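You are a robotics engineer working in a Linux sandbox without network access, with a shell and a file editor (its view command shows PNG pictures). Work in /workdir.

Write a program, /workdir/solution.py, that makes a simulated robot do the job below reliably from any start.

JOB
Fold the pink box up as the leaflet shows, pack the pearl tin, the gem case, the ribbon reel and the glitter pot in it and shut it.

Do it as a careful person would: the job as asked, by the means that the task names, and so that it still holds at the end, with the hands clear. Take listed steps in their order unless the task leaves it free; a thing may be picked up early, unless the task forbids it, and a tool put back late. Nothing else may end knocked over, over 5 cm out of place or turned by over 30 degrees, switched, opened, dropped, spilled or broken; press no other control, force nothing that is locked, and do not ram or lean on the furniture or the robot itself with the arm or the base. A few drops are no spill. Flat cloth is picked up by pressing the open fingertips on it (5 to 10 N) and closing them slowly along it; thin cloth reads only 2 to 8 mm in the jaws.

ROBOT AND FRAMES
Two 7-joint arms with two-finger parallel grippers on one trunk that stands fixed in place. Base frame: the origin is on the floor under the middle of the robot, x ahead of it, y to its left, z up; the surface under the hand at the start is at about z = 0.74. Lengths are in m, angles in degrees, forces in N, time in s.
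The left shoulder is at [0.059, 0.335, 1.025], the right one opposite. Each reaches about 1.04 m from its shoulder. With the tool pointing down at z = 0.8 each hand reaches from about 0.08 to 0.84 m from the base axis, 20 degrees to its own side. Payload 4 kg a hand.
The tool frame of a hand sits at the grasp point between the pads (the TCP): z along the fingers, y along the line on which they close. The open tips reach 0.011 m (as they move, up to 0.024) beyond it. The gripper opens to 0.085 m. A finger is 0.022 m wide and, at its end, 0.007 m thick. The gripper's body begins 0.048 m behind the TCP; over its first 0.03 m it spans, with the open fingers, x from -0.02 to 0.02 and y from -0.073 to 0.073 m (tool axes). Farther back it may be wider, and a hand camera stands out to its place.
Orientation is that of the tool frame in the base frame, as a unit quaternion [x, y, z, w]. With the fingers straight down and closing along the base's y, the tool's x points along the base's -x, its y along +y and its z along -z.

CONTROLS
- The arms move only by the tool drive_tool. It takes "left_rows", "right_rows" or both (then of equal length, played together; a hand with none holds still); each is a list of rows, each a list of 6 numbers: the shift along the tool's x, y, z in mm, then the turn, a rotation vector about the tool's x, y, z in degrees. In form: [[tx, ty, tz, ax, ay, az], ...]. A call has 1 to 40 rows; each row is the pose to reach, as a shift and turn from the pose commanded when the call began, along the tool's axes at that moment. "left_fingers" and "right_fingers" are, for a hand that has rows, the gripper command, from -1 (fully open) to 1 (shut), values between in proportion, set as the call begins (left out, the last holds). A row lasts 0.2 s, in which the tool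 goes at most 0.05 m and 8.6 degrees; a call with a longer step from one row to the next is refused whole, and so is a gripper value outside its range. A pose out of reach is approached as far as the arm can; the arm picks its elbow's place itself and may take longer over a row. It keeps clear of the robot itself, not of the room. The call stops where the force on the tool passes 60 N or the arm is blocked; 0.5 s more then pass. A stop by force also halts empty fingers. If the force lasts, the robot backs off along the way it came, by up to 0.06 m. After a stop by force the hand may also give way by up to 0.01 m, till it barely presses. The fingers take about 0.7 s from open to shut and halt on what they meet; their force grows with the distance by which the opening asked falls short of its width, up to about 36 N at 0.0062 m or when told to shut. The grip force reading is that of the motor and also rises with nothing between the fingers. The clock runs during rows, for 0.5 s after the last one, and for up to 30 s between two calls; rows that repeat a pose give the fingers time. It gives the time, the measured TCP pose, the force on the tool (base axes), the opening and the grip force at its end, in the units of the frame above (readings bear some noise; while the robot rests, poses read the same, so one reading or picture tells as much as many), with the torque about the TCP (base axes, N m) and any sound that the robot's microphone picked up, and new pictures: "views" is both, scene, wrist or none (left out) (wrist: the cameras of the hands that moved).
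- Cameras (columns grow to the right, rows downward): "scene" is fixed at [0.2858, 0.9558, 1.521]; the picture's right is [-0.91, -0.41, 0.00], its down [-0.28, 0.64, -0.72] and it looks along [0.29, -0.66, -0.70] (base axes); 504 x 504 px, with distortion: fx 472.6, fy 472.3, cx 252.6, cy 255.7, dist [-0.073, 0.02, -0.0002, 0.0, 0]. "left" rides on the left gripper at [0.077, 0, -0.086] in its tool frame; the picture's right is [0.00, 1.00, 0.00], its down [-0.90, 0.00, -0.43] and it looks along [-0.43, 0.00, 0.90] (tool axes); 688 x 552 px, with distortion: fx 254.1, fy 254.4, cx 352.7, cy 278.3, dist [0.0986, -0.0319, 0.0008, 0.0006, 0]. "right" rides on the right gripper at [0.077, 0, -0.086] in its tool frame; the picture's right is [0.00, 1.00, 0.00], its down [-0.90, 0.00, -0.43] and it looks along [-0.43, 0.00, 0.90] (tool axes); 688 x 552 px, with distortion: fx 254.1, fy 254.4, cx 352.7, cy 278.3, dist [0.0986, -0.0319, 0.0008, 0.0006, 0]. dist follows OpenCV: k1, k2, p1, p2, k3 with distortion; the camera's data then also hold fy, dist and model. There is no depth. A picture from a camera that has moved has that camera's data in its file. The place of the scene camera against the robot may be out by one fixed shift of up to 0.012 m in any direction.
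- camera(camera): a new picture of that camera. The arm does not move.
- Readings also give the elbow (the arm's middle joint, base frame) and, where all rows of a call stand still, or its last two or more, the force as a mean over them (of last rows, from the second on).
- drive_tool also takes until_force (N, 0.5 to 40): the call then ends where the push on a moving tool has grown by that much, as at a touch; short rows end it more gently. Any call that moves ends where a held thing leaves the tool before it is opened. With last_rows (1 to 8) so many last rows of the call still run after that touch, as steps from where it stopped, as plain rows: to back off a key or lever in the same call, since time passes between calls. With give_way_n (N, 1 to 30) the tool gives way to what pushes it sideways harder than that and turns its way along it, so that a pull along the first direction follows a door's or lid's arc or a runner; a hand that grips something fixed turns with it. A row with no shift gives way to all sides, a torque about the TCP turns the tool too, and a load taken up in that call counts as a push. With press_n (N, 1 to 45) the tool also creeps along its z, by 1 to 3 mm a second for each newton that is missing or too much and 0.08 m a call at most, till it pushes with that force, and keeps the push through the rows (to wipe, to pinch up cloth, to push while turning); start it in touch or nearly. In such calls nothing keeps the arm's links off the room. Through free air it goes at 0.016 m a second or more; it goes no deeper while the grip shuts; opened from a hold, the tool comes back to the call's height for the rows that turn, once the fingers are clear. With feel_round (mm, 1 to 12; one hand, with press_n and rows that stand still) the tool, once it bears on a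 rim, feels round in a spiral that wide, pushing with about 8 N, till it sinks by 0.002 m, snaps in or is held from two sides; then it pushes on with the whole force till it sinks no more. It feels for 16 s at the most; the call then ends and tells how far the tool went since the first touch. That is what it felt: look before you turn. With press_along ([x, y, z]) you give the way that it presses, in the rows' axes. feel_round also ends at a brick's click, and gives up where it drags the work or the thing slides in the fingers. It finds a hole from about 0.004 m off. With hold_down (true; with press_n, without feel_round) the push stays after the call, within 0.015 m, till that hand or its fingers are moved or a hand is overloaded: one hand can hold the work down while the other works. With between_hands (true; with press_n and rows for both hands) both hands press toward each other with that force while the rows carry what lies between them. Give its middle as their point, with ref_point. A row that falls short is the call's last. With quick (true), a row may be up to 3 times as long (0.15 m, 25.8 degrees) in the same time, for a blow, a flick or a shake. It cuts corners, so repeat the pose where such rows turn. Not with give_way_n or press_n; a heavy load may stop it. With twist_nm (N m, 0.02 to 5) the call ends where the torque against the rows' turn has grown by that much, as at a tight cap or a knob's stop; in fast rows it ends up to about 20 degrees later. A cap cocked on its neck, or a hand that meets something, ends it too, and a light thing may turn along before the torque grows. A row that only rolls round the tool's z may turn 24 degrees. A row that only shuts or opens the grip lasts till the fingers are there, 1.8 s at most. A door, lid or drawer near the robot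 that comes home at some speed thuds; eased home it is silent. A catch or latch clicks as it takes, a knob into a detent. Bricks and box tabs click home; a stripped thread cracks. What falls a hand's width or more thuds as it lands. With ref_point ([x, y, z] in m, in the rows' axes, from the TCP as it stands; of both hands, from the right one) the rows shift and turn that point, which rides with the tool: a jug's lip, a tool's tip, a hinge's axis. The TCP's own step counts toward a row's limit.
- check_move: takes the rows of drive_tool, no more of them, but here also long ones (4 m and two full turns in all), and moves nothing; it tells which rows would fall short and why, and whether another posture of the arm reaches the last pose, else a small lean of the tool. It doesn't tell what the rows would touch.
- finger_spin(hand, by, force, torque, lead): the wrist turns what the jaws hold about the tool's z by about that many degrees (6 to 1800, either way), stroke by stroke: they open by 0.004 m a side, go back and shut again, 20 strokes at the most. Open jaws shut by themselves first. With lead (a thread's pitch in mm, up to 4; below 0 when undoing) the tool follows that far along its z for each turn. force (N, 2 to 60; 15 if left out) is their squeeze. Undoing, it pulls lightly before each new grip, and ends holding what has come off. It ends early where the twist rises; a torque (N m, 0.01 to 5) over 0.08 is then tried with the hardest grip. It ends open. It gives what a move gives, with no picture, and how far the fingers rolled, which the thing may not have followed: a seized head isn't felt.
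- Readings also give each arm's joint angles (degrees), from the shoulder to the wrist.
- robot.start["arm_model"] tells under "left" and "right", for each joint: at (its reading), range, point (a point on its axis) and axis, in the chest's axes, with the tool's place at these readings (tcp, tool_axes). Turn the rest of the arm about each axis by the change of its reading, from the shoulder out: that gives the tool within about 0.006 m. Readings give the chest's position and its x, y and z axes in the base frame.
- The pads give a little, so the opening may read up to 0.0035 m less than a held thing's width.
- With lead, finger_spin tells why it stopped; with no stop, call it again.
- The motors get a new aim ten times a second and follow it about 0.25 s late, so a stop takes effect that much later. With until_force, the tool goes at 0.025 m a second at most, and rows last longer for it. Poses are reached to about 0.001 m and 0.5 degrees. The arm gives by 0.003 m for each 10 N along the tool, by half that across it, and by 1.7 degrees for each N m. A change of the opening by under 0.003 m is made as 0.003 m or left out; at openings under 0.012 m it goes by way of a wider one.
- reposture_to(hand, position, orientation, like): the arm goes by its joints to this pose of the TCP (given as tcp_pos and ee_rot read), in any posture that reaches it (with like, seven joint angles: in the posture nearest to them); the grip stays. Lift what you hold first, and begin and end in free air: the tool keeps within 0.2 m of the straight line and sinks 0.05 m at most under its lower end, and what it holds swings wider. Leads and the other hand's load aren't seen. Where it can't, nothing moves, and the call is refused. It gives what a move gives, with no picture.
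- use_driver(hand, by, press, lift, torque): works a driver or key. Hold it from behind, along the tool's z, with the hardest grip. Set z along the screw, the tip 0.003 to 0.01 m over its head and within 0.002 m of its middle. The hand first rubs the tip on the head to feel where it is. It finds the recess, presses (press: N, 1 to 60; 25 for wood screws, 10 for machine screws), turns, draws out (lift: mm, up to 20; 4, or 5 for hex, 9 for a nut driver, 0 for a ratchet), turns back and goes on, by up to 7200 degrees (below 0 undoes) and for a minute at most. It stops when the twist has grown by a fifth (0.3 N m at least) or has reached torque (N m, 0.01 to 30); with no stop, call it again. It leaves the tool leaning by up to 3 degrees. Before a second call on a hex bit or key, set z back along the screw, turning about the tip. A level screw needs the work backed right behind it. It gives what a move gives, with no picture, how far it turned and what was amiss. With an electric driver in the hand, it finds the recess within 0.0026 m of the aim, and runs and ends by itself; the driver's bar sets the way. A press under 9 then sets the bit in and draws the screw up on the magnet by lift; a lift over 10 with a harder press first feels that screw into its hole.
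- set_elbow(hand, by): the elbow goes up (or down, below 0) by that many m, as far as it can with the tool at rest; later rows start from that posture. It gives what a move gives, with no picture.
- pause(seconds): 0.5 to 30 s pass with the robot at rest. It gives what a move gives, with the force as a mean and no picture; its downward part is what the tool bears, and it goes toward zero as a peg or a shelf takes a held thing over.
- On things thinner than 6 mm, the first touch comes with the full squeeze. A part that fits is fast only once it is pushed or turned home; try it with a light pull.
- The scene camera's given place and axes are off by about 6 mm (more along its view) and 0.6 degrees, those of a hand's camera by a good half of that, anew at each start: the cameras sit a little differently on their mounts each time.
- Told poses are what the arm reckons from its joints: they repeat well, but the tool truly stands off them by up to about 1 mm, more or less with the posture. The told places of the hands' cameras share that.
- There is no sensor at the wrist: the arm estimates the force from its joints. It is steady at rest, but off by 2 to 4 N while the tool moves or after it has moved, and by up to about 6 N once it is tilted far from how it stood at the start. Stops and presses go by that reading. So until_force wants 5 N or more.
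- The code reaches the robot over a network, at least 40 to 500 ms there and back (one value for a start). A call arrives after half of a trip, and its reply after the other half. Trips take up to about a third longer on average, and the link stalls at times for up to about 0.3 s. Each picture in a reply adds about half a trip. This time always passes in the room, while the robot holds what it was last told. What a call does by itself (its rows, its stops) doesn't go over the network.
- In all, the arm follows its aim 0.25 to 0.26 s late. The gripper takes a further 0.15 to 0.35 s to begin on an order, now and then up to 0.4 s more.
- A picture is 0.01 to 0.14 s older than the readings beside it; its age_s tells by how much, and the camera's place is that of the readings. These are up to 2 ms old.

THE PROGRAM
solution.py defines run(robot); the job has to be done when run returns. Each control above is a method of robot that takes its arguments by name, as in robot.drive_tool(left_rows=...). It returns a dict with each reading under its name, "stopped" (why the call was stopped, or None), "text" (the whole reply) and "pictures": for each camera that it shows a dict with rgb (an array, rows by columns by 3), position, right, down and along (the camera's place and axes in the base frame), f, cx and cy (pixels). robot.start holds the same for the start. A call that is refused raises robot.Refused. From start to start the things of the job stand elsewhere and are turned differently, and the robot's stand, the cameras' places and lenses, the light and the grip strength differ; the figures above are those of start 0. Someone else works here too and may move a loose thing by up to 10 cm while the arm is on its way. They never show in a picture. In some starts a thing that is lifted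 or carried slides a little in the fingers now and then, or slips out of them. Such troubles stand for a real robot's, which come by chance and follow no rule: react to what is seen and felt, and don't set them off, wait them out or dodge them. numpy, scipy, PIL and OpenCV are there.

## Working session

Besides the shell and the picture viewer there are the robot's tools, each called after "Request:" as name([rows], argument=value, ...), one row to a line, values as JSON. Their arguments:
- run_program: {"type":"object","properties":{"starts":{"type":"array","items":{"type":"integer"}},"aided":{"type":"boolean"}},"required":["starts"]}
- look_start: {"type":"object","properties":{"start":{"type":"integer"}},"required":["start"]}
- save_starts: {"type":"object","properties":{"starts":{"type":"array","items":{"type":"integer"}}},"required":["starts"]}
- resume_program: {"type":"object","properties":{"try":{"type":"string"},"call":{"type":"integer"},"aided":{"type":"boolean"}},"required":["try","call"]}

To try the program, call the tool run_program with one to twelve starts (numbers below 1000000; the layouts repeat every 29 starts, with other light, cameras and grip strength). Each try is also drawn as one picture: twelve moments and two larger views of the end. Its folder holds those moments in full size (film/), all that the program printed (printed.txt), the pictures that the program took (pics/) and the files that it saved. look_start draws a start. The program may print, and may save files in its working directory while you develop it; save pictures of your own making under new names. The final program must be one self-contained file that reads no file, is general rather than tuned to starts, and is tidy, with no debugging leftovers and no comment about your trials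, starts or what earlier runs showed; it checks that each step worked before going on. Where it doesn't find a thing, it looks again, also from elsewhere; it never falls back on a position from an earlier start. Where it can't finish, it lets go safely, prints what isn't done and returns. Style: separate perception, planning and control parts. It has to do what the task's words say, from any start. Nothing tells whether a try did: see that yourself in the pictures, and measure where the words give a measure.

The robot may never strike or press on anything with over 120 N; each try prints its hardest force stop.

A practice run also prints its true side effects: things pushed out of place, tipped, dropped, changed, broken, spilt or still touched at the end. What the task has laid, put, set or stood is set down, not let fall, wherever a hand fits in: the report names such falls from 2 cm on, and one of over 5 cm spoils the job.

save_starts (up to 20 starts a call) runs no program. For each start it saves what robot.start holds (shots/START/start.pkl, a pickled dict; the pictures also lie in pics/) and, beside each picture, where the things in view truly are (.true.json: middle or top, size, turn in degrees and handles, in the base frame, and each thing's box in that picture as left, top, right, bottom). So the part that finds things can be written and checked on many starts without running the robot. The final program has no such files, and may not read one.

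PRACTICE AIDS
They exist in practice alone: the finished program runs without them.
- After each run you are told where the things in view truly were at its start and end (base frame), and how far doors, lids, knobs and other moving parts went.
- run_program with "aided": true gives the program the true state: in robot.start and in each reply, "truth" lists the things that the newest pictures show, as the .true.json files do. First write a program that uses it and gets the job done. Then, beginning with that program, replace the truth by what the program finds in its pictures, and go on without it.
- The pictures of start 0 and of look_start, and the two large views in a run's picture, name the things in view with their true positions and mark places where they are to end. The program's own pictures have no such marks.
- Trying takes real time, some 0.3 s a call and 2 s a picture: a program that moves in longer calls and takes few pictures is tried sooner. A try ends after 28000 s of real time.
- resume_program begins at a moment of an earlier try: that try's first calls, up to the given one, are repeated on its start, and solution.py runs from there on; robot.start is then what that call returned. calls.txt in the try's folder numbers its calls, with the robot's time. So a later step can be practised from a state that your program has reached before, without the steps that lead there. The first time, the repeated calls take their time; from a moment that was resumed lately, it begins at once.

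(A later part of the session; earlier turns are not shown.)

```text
truly, at the start (base frame, m): pink box middle [0.494, 0.212, 0.741], turned 30.0 degrees; pearl tin middle [0.41, -0.104, 0.754], turned 10.0 degrees; pink box inside top [0.493, 0.214, 0.743], turned 30.0 degrees; gem case middle [0.493, -0.09, 0.754], turned 10.0 degrees; ribbon reel middle [0.424, -0.187, 0.754], turned 10.0 degrees; glitter pot middle [0.507, -0.173, 0.754], turned 10.0 degrees; supplies tray middle [0.459, -0.138, 0.745], turned 10.0 degrees; pink box front wall middle [0.542, 0.129, 0.741], turned to -0.0 degrees (shut 90.0, open 0.0); pink box back wall middle [0.446, 0.295, 0.741], turned to -0.0 degrees (shut 90.0, open 0.0); pink box right side middle [0.59, 0.268, 0.741], turned to 0.0 degrees (shut 90.0, open 0.0); pink box left side middle [0.398, 0.157, 0.741], turned to 0.0 degrees (shut 90.0, open 0.0); pink box wall top middle [0.555, 0.106, 0.741], turned to -0.0 degrees (shut 90.0, open 0.0); pink box right front ear middle [0.638, 0.183, 0.741], turned to -0.0 degrees (shut 90.0, open 0.0); pink box right back ear middle [0.542, 0.35, 0.741], turned to 0.0 degrees (shut 90.0, open 0.0); pink box inner wall middle [0.569, 0.082, 0.741], turned to 0.0 degrees (shut 90.0, open 0.0); pink box left front ear middle [0.447, 0.073, 0.741], turned to -0.0 degrees (shut 90.0, open 0.0)
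truly, at the end (base frame, m): pink box right lid wing middle [0.412, 0.065, 0.769], turned to 97.6 degrees (shut 90.0, open 0.0); pink box left lid wing middle [0.414, 0.225, 0.769], turned to 96.3 degrees (shut 90.0, open 0.0); pink box right side middle [0.407, 0.058, 0.766], turned to 89.5 degrees (shut 90.0, open 0.0); pink box left side middle [0.41, 0.231, 0.766], turned to 89.5 degrees (shut 90.0, open 0.0); pink box lid middle [0.416, 0.145, 0.787], turned to 94.2 degrees (shut 90.0, open 0.0); pink box back wall middle [0.481, 0.144, 0.766], turned to 87.6 degrees (shut 90.0, open 0.0); pink box wall top middle [0.34, 0.146, 0.79], turned to 80.1 degrees (shut 90.0, open 0.0); pink box lid flap middle [0.348, 0.145, 0.766], turned to 85.5 degrees (shut 90.0, open 0.0); pink box inner wall middle [0.344, 0.145, 0.767], turned to 98.9 degrees (shut 90.0, open 0.0); pink box front wall middle [0.337, 0.146, 0.766], turned to 89.5 degrees (shut 90.0, open 0.0); supplies tray middle [0.459, -0.138, 0.745], turned 10.0 degrees
truly, parts that move: pink box front wall turns from 90 (shut) to 0 (open) degrees: -0 at the start, -0.1 to 90.7 on the way, 89.5 at the end; pink box back wall turns from 90 (shut) to 0 (open) degrees: -0 at the start, -0.7 to 91.3 on the way, 87.6 at the end; pink box right side turns from 90 (shut) to 0 (open) degrees: 0 at the start, 0 to 146.9 on the way, 89.5 at the end; pink box left side turns from 90 (shut) to 0 (open) degrees: 0 at the start, 0 to 146.9 on the way, 89.5 at the end; pink box wall top turns from 90 (shut) to 0 (open) degrees: -0 at the start, -0 to 82.8 on the way, 80.1 at the end; pink box right front ear turns from 90 (shut) to 0 (open) degrees: -0 at the start, -28.7 to 150.6 on the way, 89.6 at the end; pink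 box right back ear turns from 90 (shut) to 0 (open) degrees: 0 at the start, -28.6 to 171.1 on the way, 89.9 at the end; pink box inner wall turns from 90 (shut) to 0 (open) degrees: 0 at the start, 0 to 137 on the way, 98.9 at the end

start 288: the program ran to its end; ended at 985 s after 429 calls; force stops 0; side effects: none; picture: runs/091_start288/film.png
truly, at the start (base frame, m): pink box middle [0.419, 0.163, 0.741], turned -117.0 degrees; pearl tin middle [0.466, -0.251, 0.754], turned 165.0 degrees; pink box inside top [0.421, 0.163, 0.743], turned -117.0 degrees; gem case middle [0.385, -0.228, 0.754], turned 165.0 degrees; ribbon reel middle [0.488, -0.169, 0.754], turned 165.0 degrees; glitter pot middle [0.407, -0.147, 0.754], turned 165.0 degrees; pink box left back ear middle [0.554, 0.219, 0.741], turned to 0.0 degrees (shut 90.0, open 0.0); pink box back wall middle [0.505, 0.12, 0.741], turned to -0.0 degrees (shut 90.0, open 0.0); pink box left side middle [0.469, 0.262, 0.741], turned to 0.0 degrees (shut 90.0, open 0.0); supplies tray middle [0.436, -0.199, 0.745], turned 165.0 degrees; pink box left lid wing middle [0.633, 0.168, 0.741], turned to 0.0 degrees (shut 90.0, open 0.0); pink box lid middle [0.586, 0.08, 0.741], turned to 0.0 degrees (shut 90.0, open 0.0); pink box right back ear middle [0.455, 0.022, 0.741], turned to 0.0 degrees (shut 90.0, open 0.0); pink box left front ear middle [0.382, 0.306, 0.741], turned to -0.0 degrees (shut 90.0, open 0.0); pink box front wall middle [0.334, 0.206, 0.741], turned to -0.0 degrees (shut 90.0, open 0.0); pink box right side middle [0.37, 0.065, 0.741], turned to 0.0 degrees (shut 90.0, open 0.0)
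truly, at the end (base frame, m): pink box right lid wing middle [0.417, 0.059, 0.77], turned to 97.5 degrees (shut 90.0, open 0.0); pink box left lid wing middle [0.407, 0.218, 0.77], turned to 97.8 degrees (shut 90.0, open 0.0); pink box right side middle [0.413, 0.052, 0.766], turned to 89.8 degrees (shut 90.0, open 0.0); pink box left side middle [0.402, 0.225, 0.766], turned to 89.5 degrees (shut 90.0, open 0.0); pink box lid middle [0.415, 0.139, 0.788], turned to 93.7 degrees (shut 90.0, open 0.0); pink box back wall middle [0.48, 0.143, 0.766], turned to 87.6 degrees (shut 90.0, open 0.0); pink box wall top middle [0.339, 0.134, 0.79], turned to 88.3 degrees (shut 90.0, open 0.0); pink box lid flap middle [0.348, 0.135, 0.767], turned to 86.0 degrees (shut 90.0, open 0.0); pink box inner wall middle [0.343, 0.134, 0.766], turned to 90.9 degrees (shut 90.0, open 0.0); pink box front wall middle [0.336, 0.134, 0.766], turned to 89.4 degrees (shut 90.0, open 0.0); supplies tray middle [0.436, -0.199, 0.745], turned 165.0 degrees; box leaflet middle [0.799, 0.448, 0.873], turned -83.0 degrees
truly, parts that move: pink box left back ear turns from 90 (shut) to 0 (open) degrees: 0 at the start, -27.9 to 170.5 on the way, 91.4 at the end; pink box back wall turns from 90 (shut) to 0 (open) degrees: -0 at the start, -0.7 to 91.3 on the way, 87.6 at the end; pink box left side turns from 90 (shut) to 0 (open) degrees: 0 at the start, 0 to 146.7 on the way, 89.5 at the end; pink box left lid wing turns from 90 (shut) to 0 (open) degrees: 0 at the start, 0 to 166.7 on the way, 97.8 at the end; pink box lid turns from 90 (shut) to 0 (open) degrees: 0 at the start, -0.2 to 93.7 on the way, 93.7 at the end; pink box right back ear turns from 90 (shut) to 0 (open) degrees: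 0 at the start, -29.5 to 169.9 on the way, 91.6 at the end; pink box left front ear turns from 90 (shut) to 0 (open) degrees: -0 at the start, -27.9 to 146.9 on the way, 89.6 at the end; pink box front wall turns from 90 (shut) to 0 (open) degrees: -0 at the start, -0.1 to 90.7 on the way, 89.4 at the end

start 289: the program ran to its end; ended at 962 s after 438 calls; force stops 0; side effects: none; picture: runs/091_start289/film.png
truly, at the start (base frame, m): pink box middle [0.489, 0.061, 0.741], turned -121.0 degrees; pearl tin middle [0.397, -0.222, 0.754], turned -169.0 degrees; pink box inside top [0.491, 0.06, 0.743], turned -121.0 degrees; gem case middle [0.314, -0.237, 0.754], turned -169.0 degrees; ribbon reel middle [0.381, -0.139, 0.754], turned -169.0 degrees; glitter pot middle [0.299, -0.155, 0.754], turned -169.0 degrees; pink box left side middle [0.546, 0.157, 0.741], turned to 0.0 degrees (shut 90.0, open 0.0); pink box left front ear middle [0.462, 0.206, 0.741], turned to -0.0 degrees (shut 90.0, open 0.0); pink box left back ear middle [0.627, 0.108, 0.741], turned to 0.0 degrees (shut 90.0, open 0.0); pink box front wall middle [0.407, 0.11, 0.741], turned to -0.0 degrees (shut 90.0, open 0.0); pink box back wall middle [0.572, 0.013, 0.741], turned to -0.0 degrees (shut 90.0, open 0.0); pink box wall top middle [0.383, 0.124, 0.741], turned to -0.0 degrees (shut 90.0, open 0.0); pink box inner wall middle [0.36, 0.138, 0.741], turned to 0.0 degrees (shut 90.0, open 0.0); pink box right side middle [0.433, -0.034, 0.741], turned to 0.0 degrees (shut 90.0, open 0.0); pink box left lid wing middle [0.703, 0.051, 0.741], turned to 0.0 degrees (shut 90.0, open 0.0); pink box right front ear middle [0.349, 0.016, 0.741], turned to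 -0.0 degrees (shut 90.0, open 0.0)
truly, at the end (base frame, m): pink box left lid wing middle [0.407, 0.216, 0.77], turned to 97.3 degrees (shut 90.0, open 0.0); pink box right lid wing middle [0.411, 0.057, 0.77], turned to 97.8 degrees (shut 90.0, open 0.0); pink box left side middle [0.403, 0.223, 0.766], turned to 89.5 degrees (shut 90.0, open 0.0); pink box right side middle [0.406, 0.05, 0.766], turned to 89.5 degrees (shut 90.0, open 0.0); pink box lid middle [0.412, 0.137, 0.788], turned to 94.1 degrees (shut 90.0, open 0.0); pink box back wall middle [0.477, 0.138, 0.766], turned to 87.5 degrees (shut 90.0, open 0.0); pink box wall top middle [0.336, 0.135, 0.79], turned to 86.0 degrees (shut 90.0, open 0.0); pink box lid flap middle [0.344, 0.135, 0.766], turned to 85.4 degrees (shut 90.0, open 0.0); pink box inner wall middle [0.34, 0.135, 0.766], turned to 93.3 degrees (shut 90.0, open 0.0); pink box front wall middle [0.333, 0.135, 0.766], turned to 89.4 degrees (shut 90.0, open 0.0); supplies tray middle [0.348, -0.188, 0.745], turned -169.0 degrees; box leaflet middle [0.719, 0.485, 0.873], turned -79.0 degrees
truly, parts that move: pink box left side turns from 90 (shut) to 0 (open) degrees: 0 at the start, 0 to 146.5 on the way, 89.5 at the end; pink box left front ear turns from 90 (shut) to 0 (open) degrees: -0 at the start, -27.9 to 146.2 on the way, 89.6 at the end; pink box left back ear turns from 90 (shut) to 0 (open) degrees: 0 at the start, -27.9 to 168.7 on the way, 89.5 at the end; pink box front wall turns from 90 (shut) to 0 (open) degrees: -0 at the start, -0.1 to 90.7 on the way, 89.4 at the end; pink box back wall turns from 90 (shut) to 0 (open) degrees: -0 at the start, -0.7 to 91.4 on the way, 87.5 at the end; pink box wall top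 turns from 90 (shut) to 0 (open) degrees: -0 at the start, -0 to 88.8 on the way, 86 at the end; pink box inner wall turns from 90 (shut) to 0 (open) degrees: 0 at the start, -0.1 to 133.5 on the way, 93.3 at the end; pink box right side turns from 90 (shut) to 0 (open) degrees: 0 at the start, 0 to 147.5 on the way, 89.5 at the end
gem case: the right fingers stand at 0 mm and do not hold what they should
```

```bash
cd /workdir && cp solution.py bak/solution_091.py && cp -r src bak/src_091 && python3 tmp/sheet.py 091 && cat tmp/sheet.py && for s in 263 266 273 274 289; do echo == $s; cat runs/091_start$s/printed.txt; done
```

```text
import sys,glob,os,cv2,numpy as np
tiles=[]
for d in sorted(glob.glob(f'/workdir/runs/{sys.argv[1]}_*')):
    P=sorted(glob.glob(d+'/pics/*.png'),key=lambda p:int(os.path.basename(p).split('_')[0])); c=[os.path.basename(p).split('_')[1][0] for p in P]
    i=max(k for k in range(2,len(P)) if c[k-2:k+1]==['r']*3)
    last=[p for p in P if 'left' in p][-1]
    a=cv2.resize(cv2.imread(P[i])[20:340,30:670],(320,160),interpolation=cv2.INTER_AREA); b=cv2.resize(cv2.imread(last)[90:330,230:470],(160,160),interpolation=cv2.INTER_AREA)
    t=np.hstack([a,b]); cv2.putText(t,d.split('start')[-1],(3,15),0,0.5,(0,255,255),2); tiles.append(t)
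while len(tiles)%3: tiles.append(0*tiles[0])
cv2.imwrite('/workdir/tmp/sheet.png',np.vstack([np.hstack(tiles[i:i+3]) for i in range(0,len(tiles),3)]))
== 263
ribbon reel: it is held off its middle
== 266
pearl tin: it is held off its middle
pearl tin: it is held off its middle
== 273
ribbon reel: the right fingers stand at 0 mm and do not hold what they should
== 274
gem case: the right fingers stand at 0 mm and do not hold what they should
== 289
gem case: the right fingers stand at 0 mm and do not hold what they should
```

View /workdir/tmp/sheet.png

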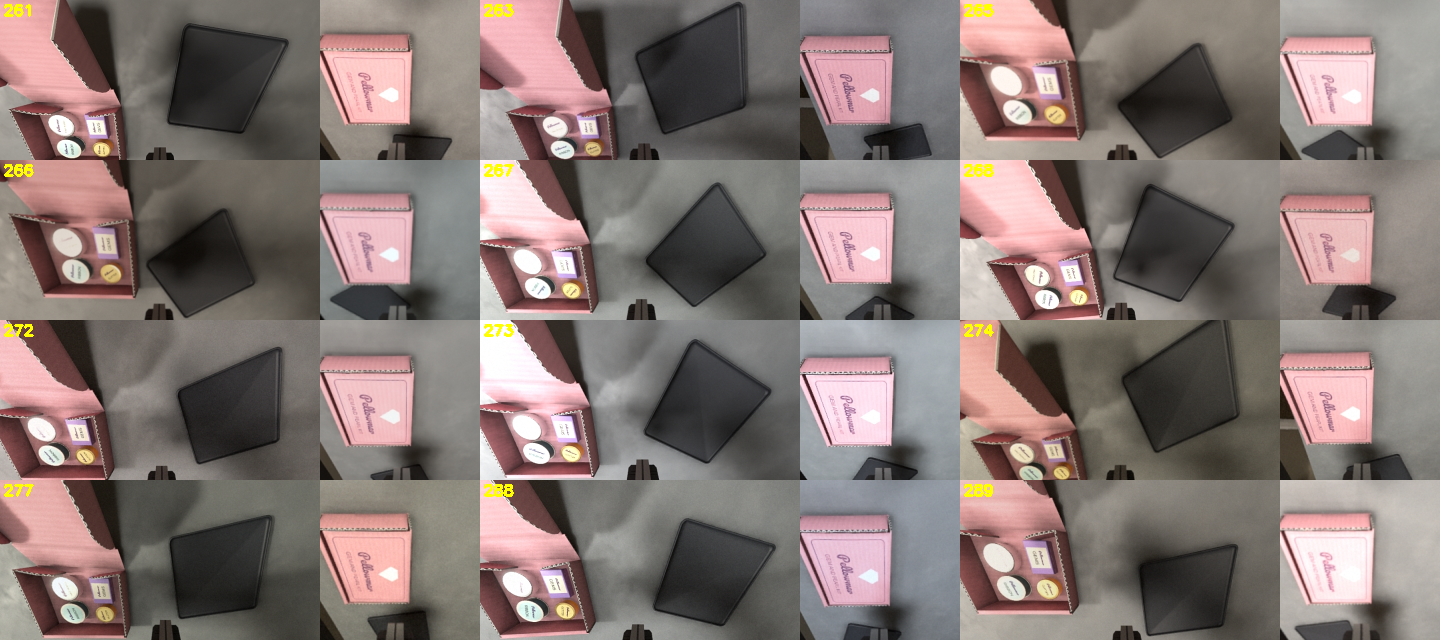

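```bash
cd /workdir && ls runs/091_start273 && for s in 273 274 289; do echo == $s; grep -n "" runs/091_start$s/calls.txt | tail -n 105 | head -n 70 | cut -c1-170; done | head -n 90
```

```text
calls.txt
film
film.png
pics
printed.txt
solution.py
== 273
346:346 812.5 s drive_tool
347:347 814.3 s drive_tool
348:348 816.5 s drive_tool
349:349 817.7 s drive_tool
350:350 818.0 s camera
351:351 822.4 s drive_tool
352:352 825.6 s reposture_to
353:353 827.8 s drive_tool
354:354 828.1 s camera
355:355 829.8 s drive_tool
356:356 831.6 s drive_tool
357:357 833.8 s drive_tool
358:358 834.2 s camera
359:359 836.3 s drive_tool
360:360 842.9 s drive_tool
361:361 844.3 s drive_tool
362:362 846.5 s drive_tool
363:363 848.6 s drive_tool
364:364 850.4 s drive_tool
365:365 852.4 s drive_tool
366:366 854.6 s reposture_to
367:367 855.8 s drive_tool
368:368 856.1 s camera
369:369 860.4 s drive_tool
370:370 860.8 s camera
371:371 862.2 s drive_tool
372:372 864.0 s drive_tool
373:373 866.7 s drive_tool
374:374 867.9 s drive_tool
375:375 869.3 s drive_tool
376:376 870.7 s drive_tool
377:377 871.7 s drive_tool
378:378 872.0 s camera
379:379 876.3 s drive_tool
380:380 876.6 s camera
381:381 878.1 s drive_tool
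382:382 879.9 s drive_tool
383:383 882.1 s drive_tool
384:384 882.5 s camera
385:385 884.5 s drive_tool
386:386 890.5 s drive_tool
387:387 891.9 s drive_tool
388:388 894.1 s drive_tool
389:389 895.8 s drive_tool
390:390 897.6 s drive_tool
391:391 900.5 s drive_tool
392:392 902.7 s drive_tool
393:393 903.0 s camera
394:394 907.3 s drive_tool
395:395 907.6 s camera
396:396 909.1 s drive_tool
397:397 910.9 s drive_tool
398:398 913.0 s drive_tool
399:399 913.3 s camera
400:400 915.3 s drive_tool
401:401 919.6 s drive_tool
402:402 921.0 s drive_tool
403:403 923.2 s drive_tool
404:404 925.7 s drive_tool
405:405 927.5 s drive_tool
406:406 930.1 s drive_tool
407:407 932.2 s drive_tool
408:408 932.5 s camera
409:409 936.9 s drive_tool
410:410 938.6 s drive_tool
411:411 940.6 s reposture_to
412:412 944.0 s reposture_to
413:413 945.0 s drive_tool
414:414 945.3 s camera
415:415 945.8 s camera
== 274
347:347 731.1 s camera
348:348 735.5 s drive_tool
349:349 737.4 s reposture_to
350:350 740.0 s drive_tool
351:351 740.1 s camera
352:352 741.5 s drive_tool
353:353 743.1 s drive_tool
354:354 745.4 s drive_tool
355:355 746.5 s drive_tool
356:356 747.7 s drive_tool
357:357 750.1 s drive_tool
358:358 751.5 s drive_tool
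359:359 754.6 s reposture_to
360:360 755.4 s drive_tool
361:361 755.6 s camera
362:362 758.7 s drive_tool
363:363 761.1 s reposture_to
364:364 762.7 s drive_tool
```

```bash
cd /workdir && for s in 273 274 289 263 266; do echo == $s; ls runs/091_start$s/pics/*.png | xargs -n1 basename | sort -n | tail -n 26 | tr '\n' ' '; echo; done; cat > tmp/pk.py <<'E'
import sys,glob,os,cv2,numpy as np
rows=[]
for d in sys.argv[1:]:
    P=sorted(glob.glob(d+'/pics/*.png'),key=lambda p:int(os.path.basename(p).split('_')[0])); c=[os.path.basename(p).split('_')[1][0] for p in P]
    e=max(k for k in range(2,len(P)) if c[k-2:k+1]==['r']*3)
    b=e
    while c[b-1]=='r': b-=1
    T=[]
    for p in P[b+1:e+1]:
        t=cv2.resize(cv2.imread(p)[20:420,120:600],(216,180),interpolation=cv2.INTER_AREA); cv2.putText(t,d[-3:]+':'+os.path.basename(p).split('_')[0],(3,15),0,0.5,(0,255,255),2); T.append(t)
    while len(T)%7: T.append(0*T[0])
    rows+= [np.hstack(T[i:i+7]) for i in range(0,len(T),7)]
cv2.imwrite('/workdir/tmp/pk.png',np.vstack(rows))
E
python3 tmp/pk.py runs/091_start273 runs/091_start274
```

```text
== 273
356_right.png 361_left.png 362_right.png 374_left.png 375_right.png 383_right.png 385_right.png 389_right.png 399_right.png 403_right.png 407_right.png 418_right.png 420_right.png 428_right.png 430_right.png 434_right.png 444_right.png 446_right.png 450_right.png 459_right.png 465_left.png 466_right.png 472_left.png 473_right.png 502_left.png 503_right.png 
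== 274
351_right.png 356_left.png 357_right.png 369_left.png 370_right.png 377_right.png 379_right.png 384_right.png 393_right.png 397_right.png 408_right.png 412_right.png 416_right.png 425_right.png 427_right.png 432_right.png 442_right.png 444_right.png 448_right.png 458_right.png 463_left.png 464_right.png 470_left.png 471_right.png 500_left.png 501_right.png 
== 289
346_right.png 351_left.png 352_right.png 364_left.png 365_right.png 373_right.png 376_right.png 380_right.png 389_right.png 391_right.png 399_right.png 402_right.png 406_right.png 415_right.png 417_right.png 421_right.png 431_right.png 433_right.png 437_right.png 446_right.png 453_left.png 454_right.png 459_left.png 460_right.png 488_left.png 489_right.png 
== 263
355_left.png 356_right.png 368_left.png 369_right.png 377_right.png 379_right.png 383_right.png 393_right.png 397_right.png 401_right.png 411_right.png 413_right.png 417_right.png 424_right.png 426_right.png 430_right.png 440_right.png 442_right.png 446_right.png 455_right.png 461_left.png 462_right.png 468_left.png 469_right.png 498_left.png 499_right.png 
== 266
360_right.png 368_right.png 371_right.png 375_right.png 382_right.png 384_right.png 388_right.png 395_right.png 397_right.png 401_right.png 411_right.png 415_right.png 419_right.png 429_right.png 433_right.png 437_right.png 446_right.png 448_right.png 452_right.png 462_right.png 468_left.png 469_right.png 474_left.png 475_right.png 504_left.png 505_right.png 
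```

View /workdir/tmp/pk.png

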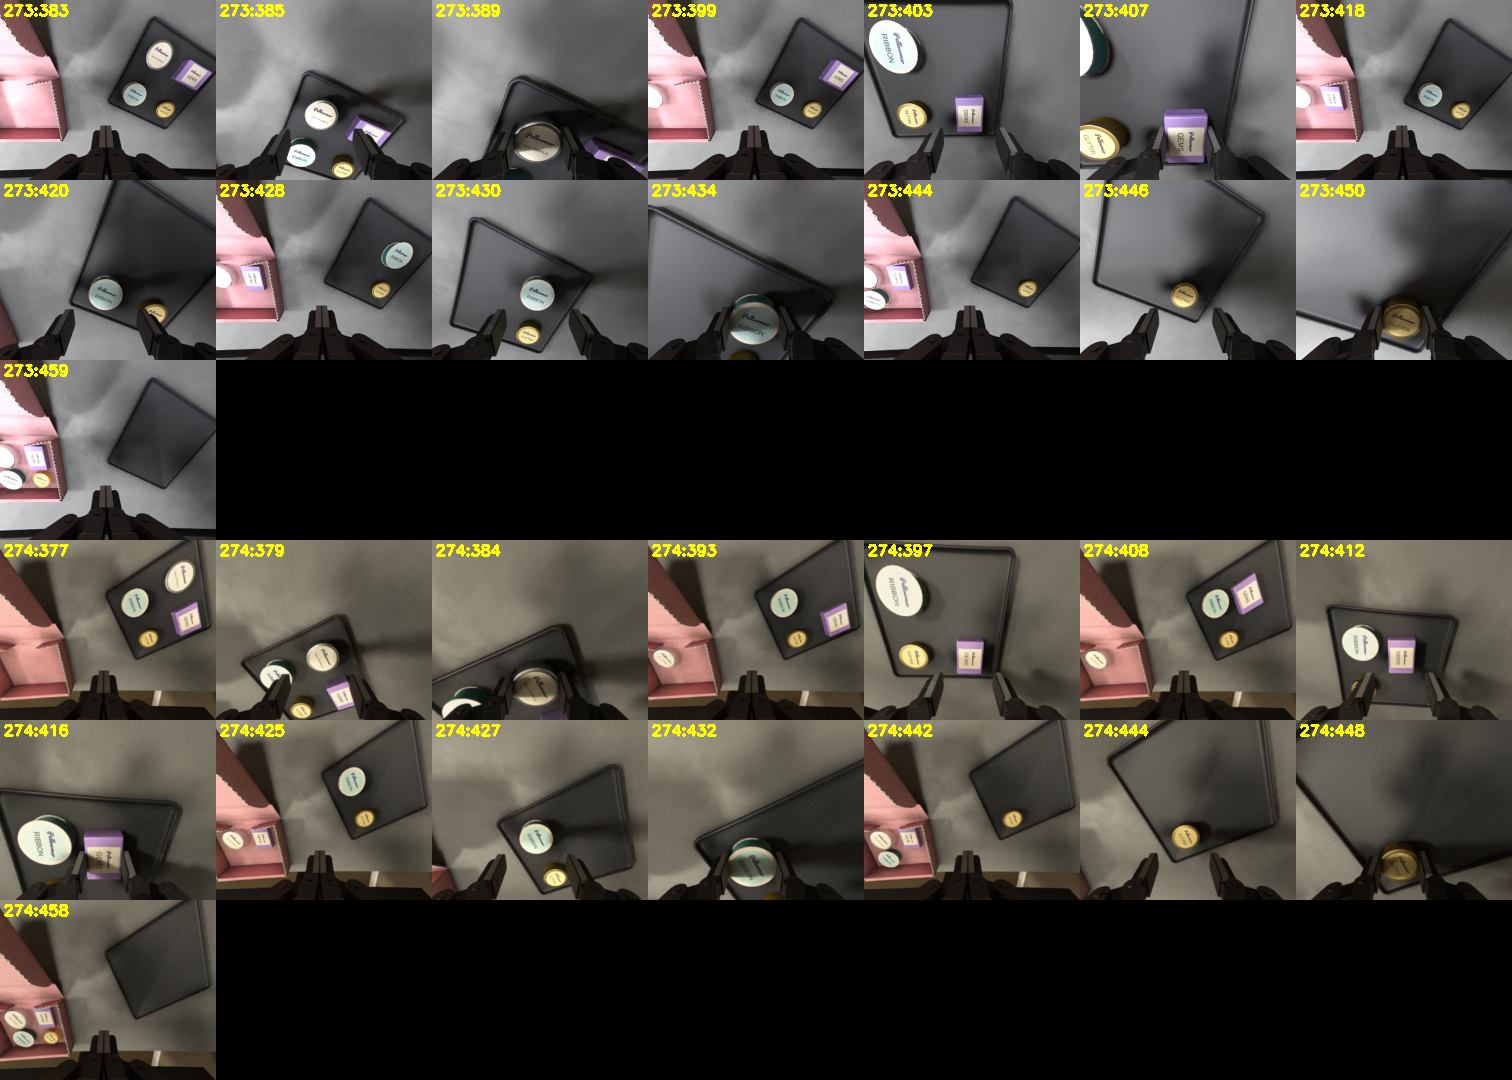

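```bash
cd /workdir && python3 tmp/pk.py runs/091_start263 runs/091_start266 runs/091_start289
```

```text
(no output)
```

View /workdir/tmp/pk.png

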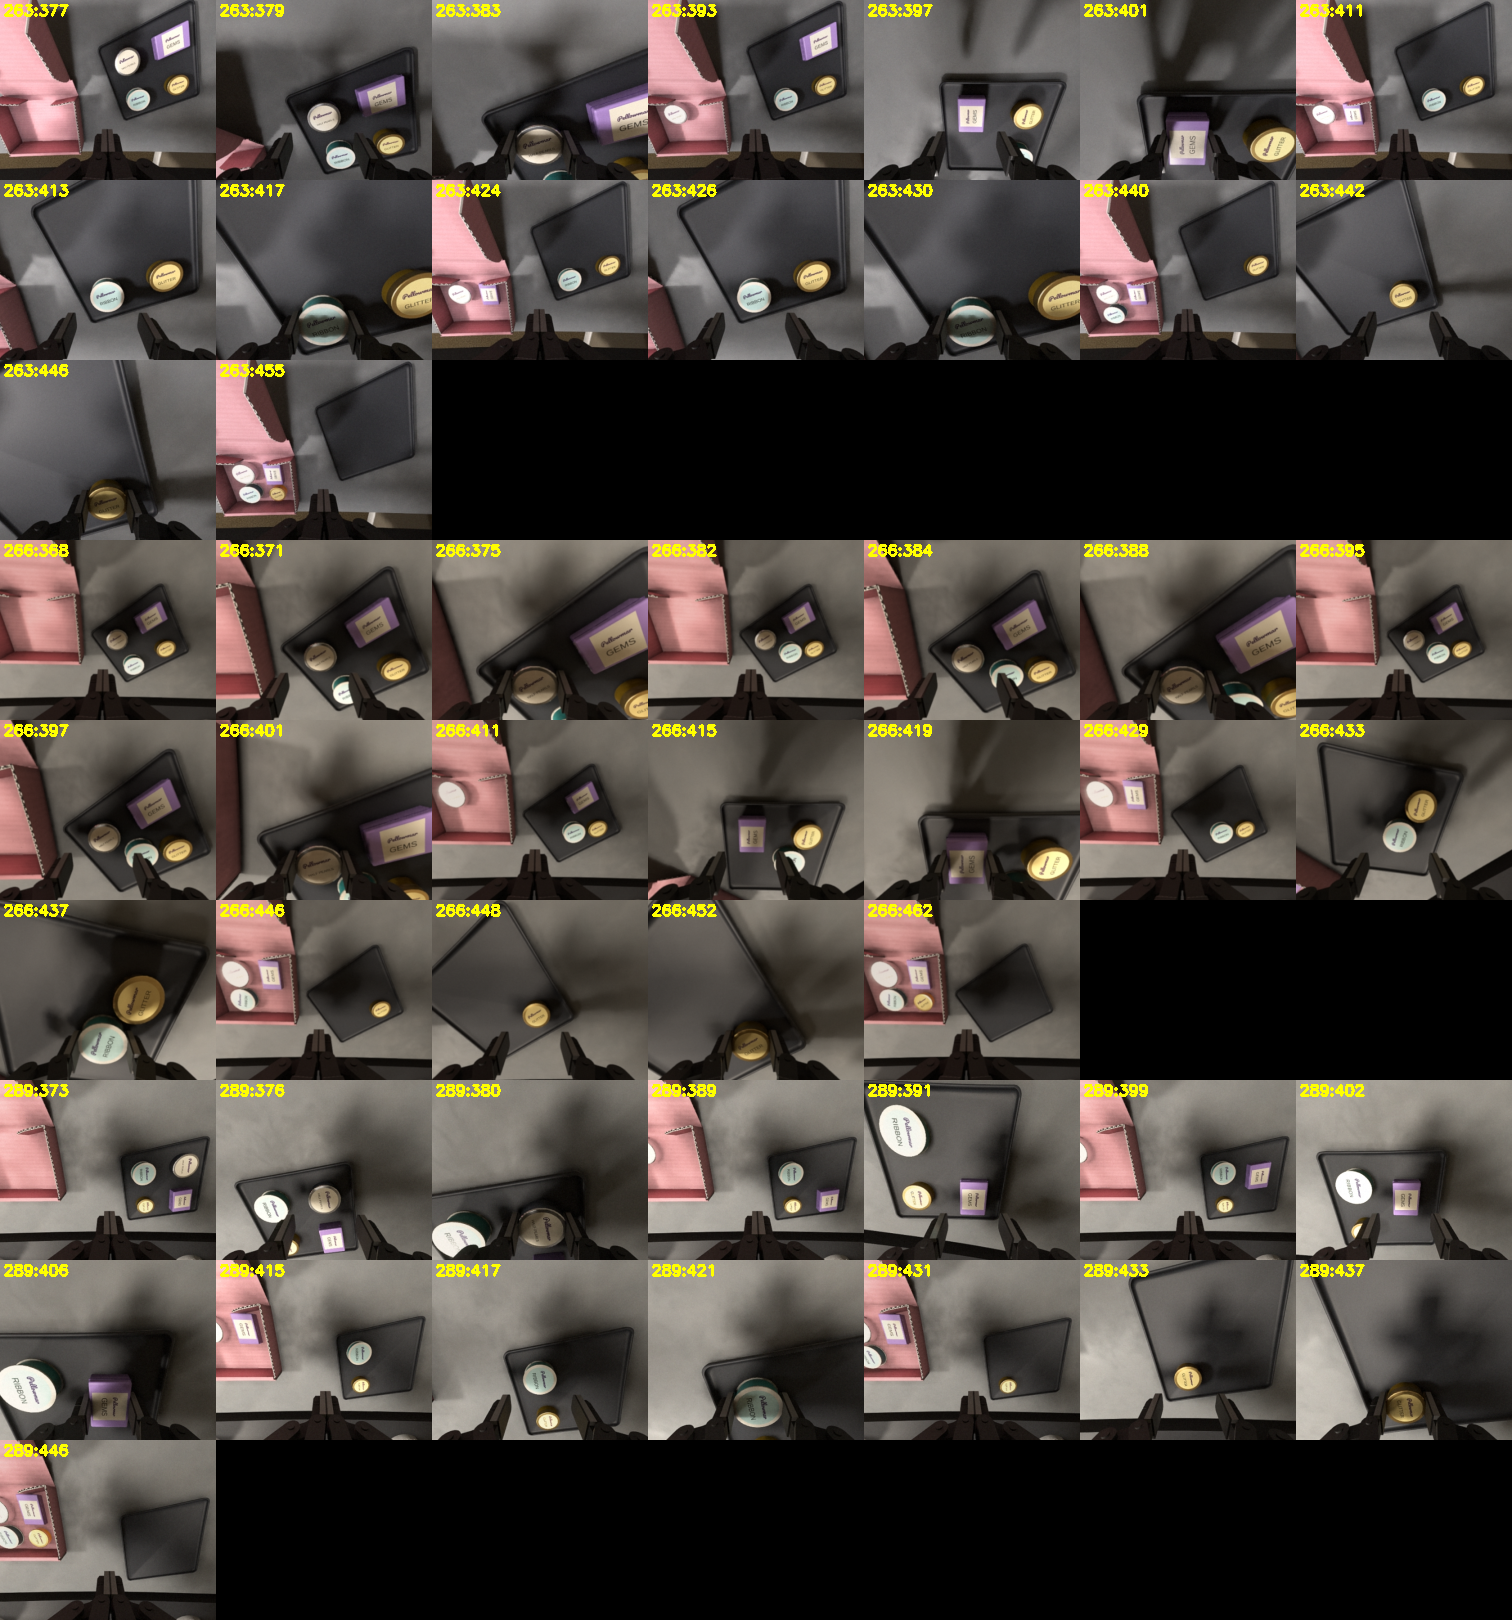

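```bash
cd /workdir && grep -n "def find_supply\|def find_supplies\|def foot_of\|def is_packed\|^SUPPLIES\|^Supply\|class Supply" solution.py; sed -n '/^def supply_outline\|^def foot_of/,/^# ====.*planning/p' solution.py | head -n 130; sed -n '/^Supply/,/^}/p' solution.py; cat runs/091_start266/pics/375_right.json; ls tmp
```

```text
190:Supply = namedtuple("Supply", "length width label tint slot")
192:SUPPLIES = {
642:def find_supply(view, name, centre, span, box, tray, preference=lambda points: 0 * points[:, 0]):
659:def find_supplies(view, box, tray):
679:def is_packed(box, spot):
684:def foot_of(box, tray, spot):
def foot_of(box, tray, spot):
    """The middle of the foot of a supply that stands on the tray, in the box or on the table."""
    on_tray = np.abs(to_local(tray, vec(*spot[:2], 0))).max() < TRAY_HALF
    return vec(*spot[:2], TRAY_FLOOR if on_tray else CARD * is_packed(box, spot))


# ==================================================================================== planning
Supply = namedtuple("Supply", "length width label tint slot")
SUPPLY_HEIGHT = 20.0
SUPPLIES = {
    "pearl tin": Supply(50, 50, 44, (0.04, -0.06), (29, 32)),
    "gem case": Supply(56, 40, 35, (0.17, 0.27), (27, -37)),
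    "ribbon reel": Supply(50, 50, 50, (-0.11, -0.02), (-29, 32)),
    "glitter pot": Supply(42, 42, 35, (0.09, -0.35), (-31, -37)),
}
{"position": [0.4709, -0.0092, 0.8555], "right": [-0.0169, -0.9998, -0.0016], "down": [-0.9033, 0.0146, 0.4286], "along": [-0.4285, 0.0087, -0.9035], "f": 254.1, "cx": 352.7, "cy": 278.3, "fy": 254.4, "dist": [0.0986, -0.0319, 0.0008, 0.0006, 0], "model": "radial", "age_s": 0.048}a.png
a1.py
a2.py
a3.py
b.png
dev.py
ev.py
layouts.pkl
mkres.py
mock.py
o1
o1.txt
o2
o2.txt
ops4_good.py
parts.py
pk.png
pk.py
sc.png
sheet.png
sheet.py
t_all.py
t_bw.py
t_cand.py
t_f.py
t_fit.py
t_glance.py
t_multi.py
t_plan.py
t_reg.py
t_scan.py
t_show.py
t_start.py
t_sup.py
t_t2.py
t_t3.py
t_terms.py
t_tex.py
t_track.py
t_tray.py
t_wall.py
t_why.py
t_x.py
top.png
top.py
unused.py
v.png
z_aided.py
z_check.py
z_drop.py
z_p.py
z_peek.py
z_pert.py
z_phys.py
z_pics.py
z_res.py
z_trace.py
```

```bash
cd /workdir && cat src/b_view.py
```

```text
# ================================================================================== perception

class View:
    """An undistorted picture with its camera's place in the world."""

    def __init__(self, camera, picture, opening=None, mount=None, blockers=np.zeros((0, 4))):
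        self.camera, self.blockers = camera, blockers
        self.lens = np.array([[picture["f"], 0, picture["cx"]],
                              [0, picture.get("fy", picture["f"]), picture["cy"]], [0, 0, 1]])
        self.told = (np.array([picture[key] for key in ("right", "down", "along")], float),
                     1000 * np.asarray(picture["position"], float) - TABLE)
        self.remount(np.zeros(6) if mount is None else mount)
        raw = np.asarray(picture["rgb"])[..., :3]
        rows, columns = raw.shape[:2]
        u, v = cv2.initUndistortRectifyMap(self.lens, np.asarray(picture.get("dist", np.zeros(5)), float),
                                           None, self.lens, (columns, rows), cv2.CV_32FC1)
        self.rgb = cv2.remap(raw, u, v, cv2.INTER_CUBIC).astype(np.float32)
        self.open = (u > 2) & (u < columns - 3) & (v > 2) & (v < rows - 3)
        self.open[[0, -1]] = self.open[:, [0, -1]] = False
        if opening is not None:
            across, down = np.abs(u - picture["cx"]), v - picture["cy"]
            above_fingers = down < 22 + 0.2 * opening + np.clip(0.6 * (across - 25 - 1.3 * opening), 0, 110)
            self.open &= above_fingers | ((across < opening) & (down < 170))
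        self.open = self.open.astype(np.float32)
        self.table = self.table_colour()
        self.rosiness = 2.5 * self.rgb[..., 0] - 1.5 * self.rgb[..., 1]

    def table_colour(self):
        """The median of the greyest colours seen over the table."""
        points = at_height(lattice(np.arange(330, 800, 12), np.arange(-450, 550, 12)), 0)
        colours = self.sample(self.rgb, self.project(points)[None])[0][self.shows(points)]
        colours = colours[(colours[:, 0] < 240) & (colours[:, 1] > 55)]
        if len(colours) < 20:
            return vec(145, 140, 138)
        redness = colours[:, 0] / colours[:, 1]
        return np.median(colours[redness <= np.median(redness)], 0)

    def remount(self, mount):
        """Correct the told place by a shift and a turn along the camera's own axes."""
        axes, position = self.told
        self.position = position + mount[:3] @ axes
        self.axes = cv2.Rodrigues(np.radians(mount[3:]))[0].T @ axes

    def project(self, points):
        seen = (points - self.position) @ (self.lens @ self.axes).T
        return seen[..., :2] / np.maximum(seen[..., 2:], 1e-3)

    @staticmethod
    def sample(image, pixels):
        """Interpolated values of an image at pixels (rows, columns, 2); 0 outside it."""
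        return cv2.remap(image, np.clip(pixels, -9, 9999).astype(np.float32), None, cv2.INTER_LINEAR)

    def shows(self, points):
        """Which points lie in the picture, behind neither the own fingers nor a blocker (x, y, z, radius)."""
        rays, to_blockers = points - self.position, self.blockers[:, :3] - self.position
        along = np.clip(rays @ to_blockers.T / dot(rays, rays)[:, None], 0, 1)
        clear = np.linalg.norm(along[..., None] * rays[:, None] - to_blockers, axis=2) > self.blockers[:, 3]
        return clear.all(1) & (self.sample(self.open, self.project(points)[None])[0] > 0.99)

    def edge_drops(self, pixels, outward, offsets):
        """How much rosiness falls across each edge point, at each offset along its outward normal."""
        along = outward @ [[0, 1], [-1, 0]]
        centres = pixels[:, None] + offsets[:, None] * outward[:, None]
        return sum(sign * self.sample(self.rosiness, centres + (side * along - sign * outward)[:, None])
                   for sign in (1, -1) for side in (-2, 0, 2)) / 3

    def tint(self):
        """Brightness and the red and blue tints of each pixel, all relative to the table."""
        red, green, blue = np.moveaxis((cv2.GaussianBlur(self.rgb, (0, 0), 1) + 8) / np.float32(self.table + 8), -1, 0)
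        return green, np.log(red / green), np.log(blue / green)

    def evidence(self, kind):
        """A map from -1 (surely not) to 1 (surely) of a kind of surface; 0 where nothing is seen."""
        light, red, blue = self.tint()
        pink = np.minimum(ramp(red, 0.06, 0.2), ramp(self.rgb[..., 0] / self.table[0], 0.55, 0.85))
        glare = ramp(self.rgb[..., 0], 242, 254)
        if kind == "card":
            value = np.maximum(pink, glare)
        elif kind == "any card":
            value = np.maximum(np.minimum(ramp(red, 0.06, 0.2), ramp(blue, -0.12, -0.04)), glare)
        elif kind == "pink":
            value = pink
        elif kind == "purple":
            value = np.minimum(ramp(blue - 0.6 * red, 0.05, 0.15), ramp(red, 0.02, 0.08))
        elif kind == "dark side":
            value = ramp(np.log(light) - cv2.GaussianBlur(np.log(light), (0, 0), 7), 0.12, -0.12)
        else:
            value = ramp(light, 0.7, 0.5)
        return (value * self.open).astype(np.float32)


def match(clues, xs, ys, headings):
    """The best of a lattice of places, with its mean evidence.

    A clue is a view, its evidence map, points of the thing and the weight of each point.
    """
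    shifts = at_height(lattice(xs, ys), 0)
    score = np.zeros((len(headings), len(shifts)), np.float32)
    for view, evidence, points, weights in clues:
        camera = view.lens @ view.axes
        rows, columns = evidence.shape
        moved = ((shifts - view.position) @ camera.T).astype(np.float32).T[:, :, None]
        for i, heading in enumerate(headings):
            u, v, depth = moved + (camera @ turn(Z, heading) @ points.T).astype(np.float32)[:, None]
            depth = np.maximum(depth, 1)
            u, v = np.clip(u / depth + 0.5, 0, columns - 1), np.clip(v / depth + 0.5, 0, rows - 1)
            score[i] += evidence.ravel()[v.astype(np.int32) * columns + u.astype(np.int32)] @ weights.astype(np.float32)
    i, j = np.unravel_index(np.argmax(score), score.shape)
    return vec(*shifts[j, :2], headings[i]), score[i, j] / max(sum(np.abs(clue[3]).sum() for clue in clues), 1e-9)


def search(clues, centre, spans, step, turn_step, rounds=3):
    """Coarse-to-fine search for the place that fits the clues best."""
    def around(middle, span, spacing):
        return middle + spacing * np.arange(-np.ceil(span / spacing), np.ceil(span / spacing) + 1)

    steps = vec(step, step, turn_step)
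    for _ in range(rounds):
        centre, score = match(clues, *map(around, centre, spans, steps))
        spans, steps = 1.5 * steps * (np.asarray(spans) > 0), steps / 2.5
    return vec(centre[0], centre[1], wrap(centre[2])), score
```

```bash
cd /workdir && sed -n 610,690p solution.py; cat tmp/t_sup.py
```

```text
    return rims, inward, coloured


def mean_over(image, offsets, weights):
    """For each cell of an image, the weighted mean of the cells at some offsets from it."""
    kernel = np.zeros((81, 81), np.float32)
    np.add.at(kernel, tuple(np.round(offsets + 40).astype(int).T), weights / len(offsets))
    return cv2.filter2D(image, -1, kernel, borderType=cv2.BORDER_CONSTANT)


def match_supply(view, name, centre, span, headings, preference):
    """The best place for a supply within a span of a centre, and how well its rims show there."""
    supply, cells = SUPPLIES[name], np.arange(-span - 40, span + 41)
    points = at_height(lattice(centre[0] + cells, centre[1] + cells), TRAY_FLOOR + SUPPLY_HEIGHT)
    pixels = view.project(points).reshape(len(cells), len(cells), 2)
    light, red, blue = (view.sample(image, pixels) for image in view.tint())
    seen = view.sample(view.open, pixels) > 0.99
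    slopes = np.array(np.gradient(cv2.GaussianBlur(np.log(light + 0.3), (0, 0), 1)))
    slopes *= seen / np.sqrt((slopes ** 2).sum(0) + 0.02 ** 2)
    colour = np.float32(ramp(np.hypot(red - supply.tint[0], blue - supply.tint[1]), 0.25, 0.08) * seen)
    colour = np.where(view.sample(view.rgb, pixels).max(2) > 240, np.maximum(colour, 0), colour)
    bonus, pattern, found = preference(points).reshape(seen.shape), supply_pattern(supply), []
    for heading in headings if supply.length > supply.width else [0]:
        rims, inward, coloured = (part @ turn(Z, heading)[:2, :2].T for part in pattern)
        rim = sum(mean_over(slope, rims, normal) for slope, normal in zip(slopes, inward.T))
        tinted = mean_over(colour, coloured, 1.0)
        score = rim + 0.3 * tinted + bonus - (tinted < -0.3)
        cell = np.argmax(score)
        found.append((score.flat[cell], vec(*points[cell, :2], heading), rim.flat[cell] * (tinted.flat[cell] > -0.3)))
    return max(found, key=lambda entry: entry[0])[1:]


def find_supply(view, name, centre, span, box, tray, preference=lambda points: 0 * points[:, 0]):
    """A supply's place, with the heading of its long side, or None."""
    rough, _ = match_supply(view, name, centre, span, np.arange(0, 180, 30), preference)
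    spot, rim = match_supply(view, name, rough, 5, rough[2] + np.arange(-21, 22, 1.5), preference)
    lower = TRAY_FLOOR - foot_of(box, tray, spot)[2]
    spot[:2] += (spot - view.position)[:2] * lower / (view.position[2] - TRAY_FLOOR - SUPPLY_HEIGHT)
    return spot if rim > (0.55 if span > 20 else 0.4) else None


def rim_lightness(view, spot):
    """How light the rim of a round top is beside its label."""
    rings = [[vec(*spot[:2], TRAY_FLOOR + SUPPLY_HEIGHT) + radius * toward(azimuth) for azimuth in range(0, 360, 10)]
             for radius in (23.5, 19)]
    rim, label = np.median(view.sample(view.rgb[..., 1], view.project(np.array(rings))), 1)
    return rim / (label + 1)


def find_supplies(view, box, tray):
    """The places of the supplies that show; the two that look alike are told apart by their slots or rims."""
    spots = {}

    def preference(name, points):
        def near(spot, distance):
            return np.hypot(*(points[:, :2] - spot[:2]).T) < distance

        slots = sum(near(to_world(box, vec(*supply.slot, 0)), 18) * (0.2 if other == name else -0.2)
                    for other, supply in SUPPLIES.items())
        return slots - sum(2 * near(spot, 25) for spot in spots.values())

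    for name in sorted(SUPPLIES, key=lambda name: -np.hypot(*SUPPLIES[name].tint)):
        spot = find_supply(view, name, 0.6 * tray + 0.4 * box, 310, box, tray, partial(preference, name))
        if spot is not None:
            spots[name] = spot
    alike = [name for name in ("pearl tin", "ribbon reel") if name in spots and not is_packed(box, spots[name])]
    return {**spots, **dict(zip(alike, sorted((spots[name] for name in alike), key=partial(rim_lightness, view))))}


def is_packed(box, spot):
    """Whether a supply stands between the box's walls."""
    return np.all(np.abs(to_local(box, vec(*spot[:2], 0))[:2]) < [65, 80])


def foot_of(box, tray, spot):
    """The middle of the foot of a supply that stands on the tray, in the box or on the table."""
    on_tray = np.abs(to_local(tray, vec(*spot[:2], 0))).max() < TRAY_HALF
    return vec(*spot[:2], TRAY_FLOOR if on_tray else CARD * is_packed(box, spot))


# ==================================================================================== planning
exec(open('/workdir/tmp/parts.py').read())
import time
for f in sorted(glob.glob(sys.argv[1]+"/rec*_supply.pkl")):
    r=rec(f); v=r['V'][0]; out=f[9:-11]; t0=time.time()
    S=find_supplies(v,r['tp'],r['tray'])
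    for n in SUPPLIES:
        t=r['T'][n]; c=1000*np.array(t['centre'])-TABLE
        out+=f" | {n[:3]} "+(f"{np.round(S[n][:2]-c[:2],1)}"+(f" {(S[n][2]-t['yaw']+90)%180-90:.0f}" if 'gem' in n else '') if n in S else 'NONE')
    print(out,'%.1f'%(time.time()-t0),flush=True)
```

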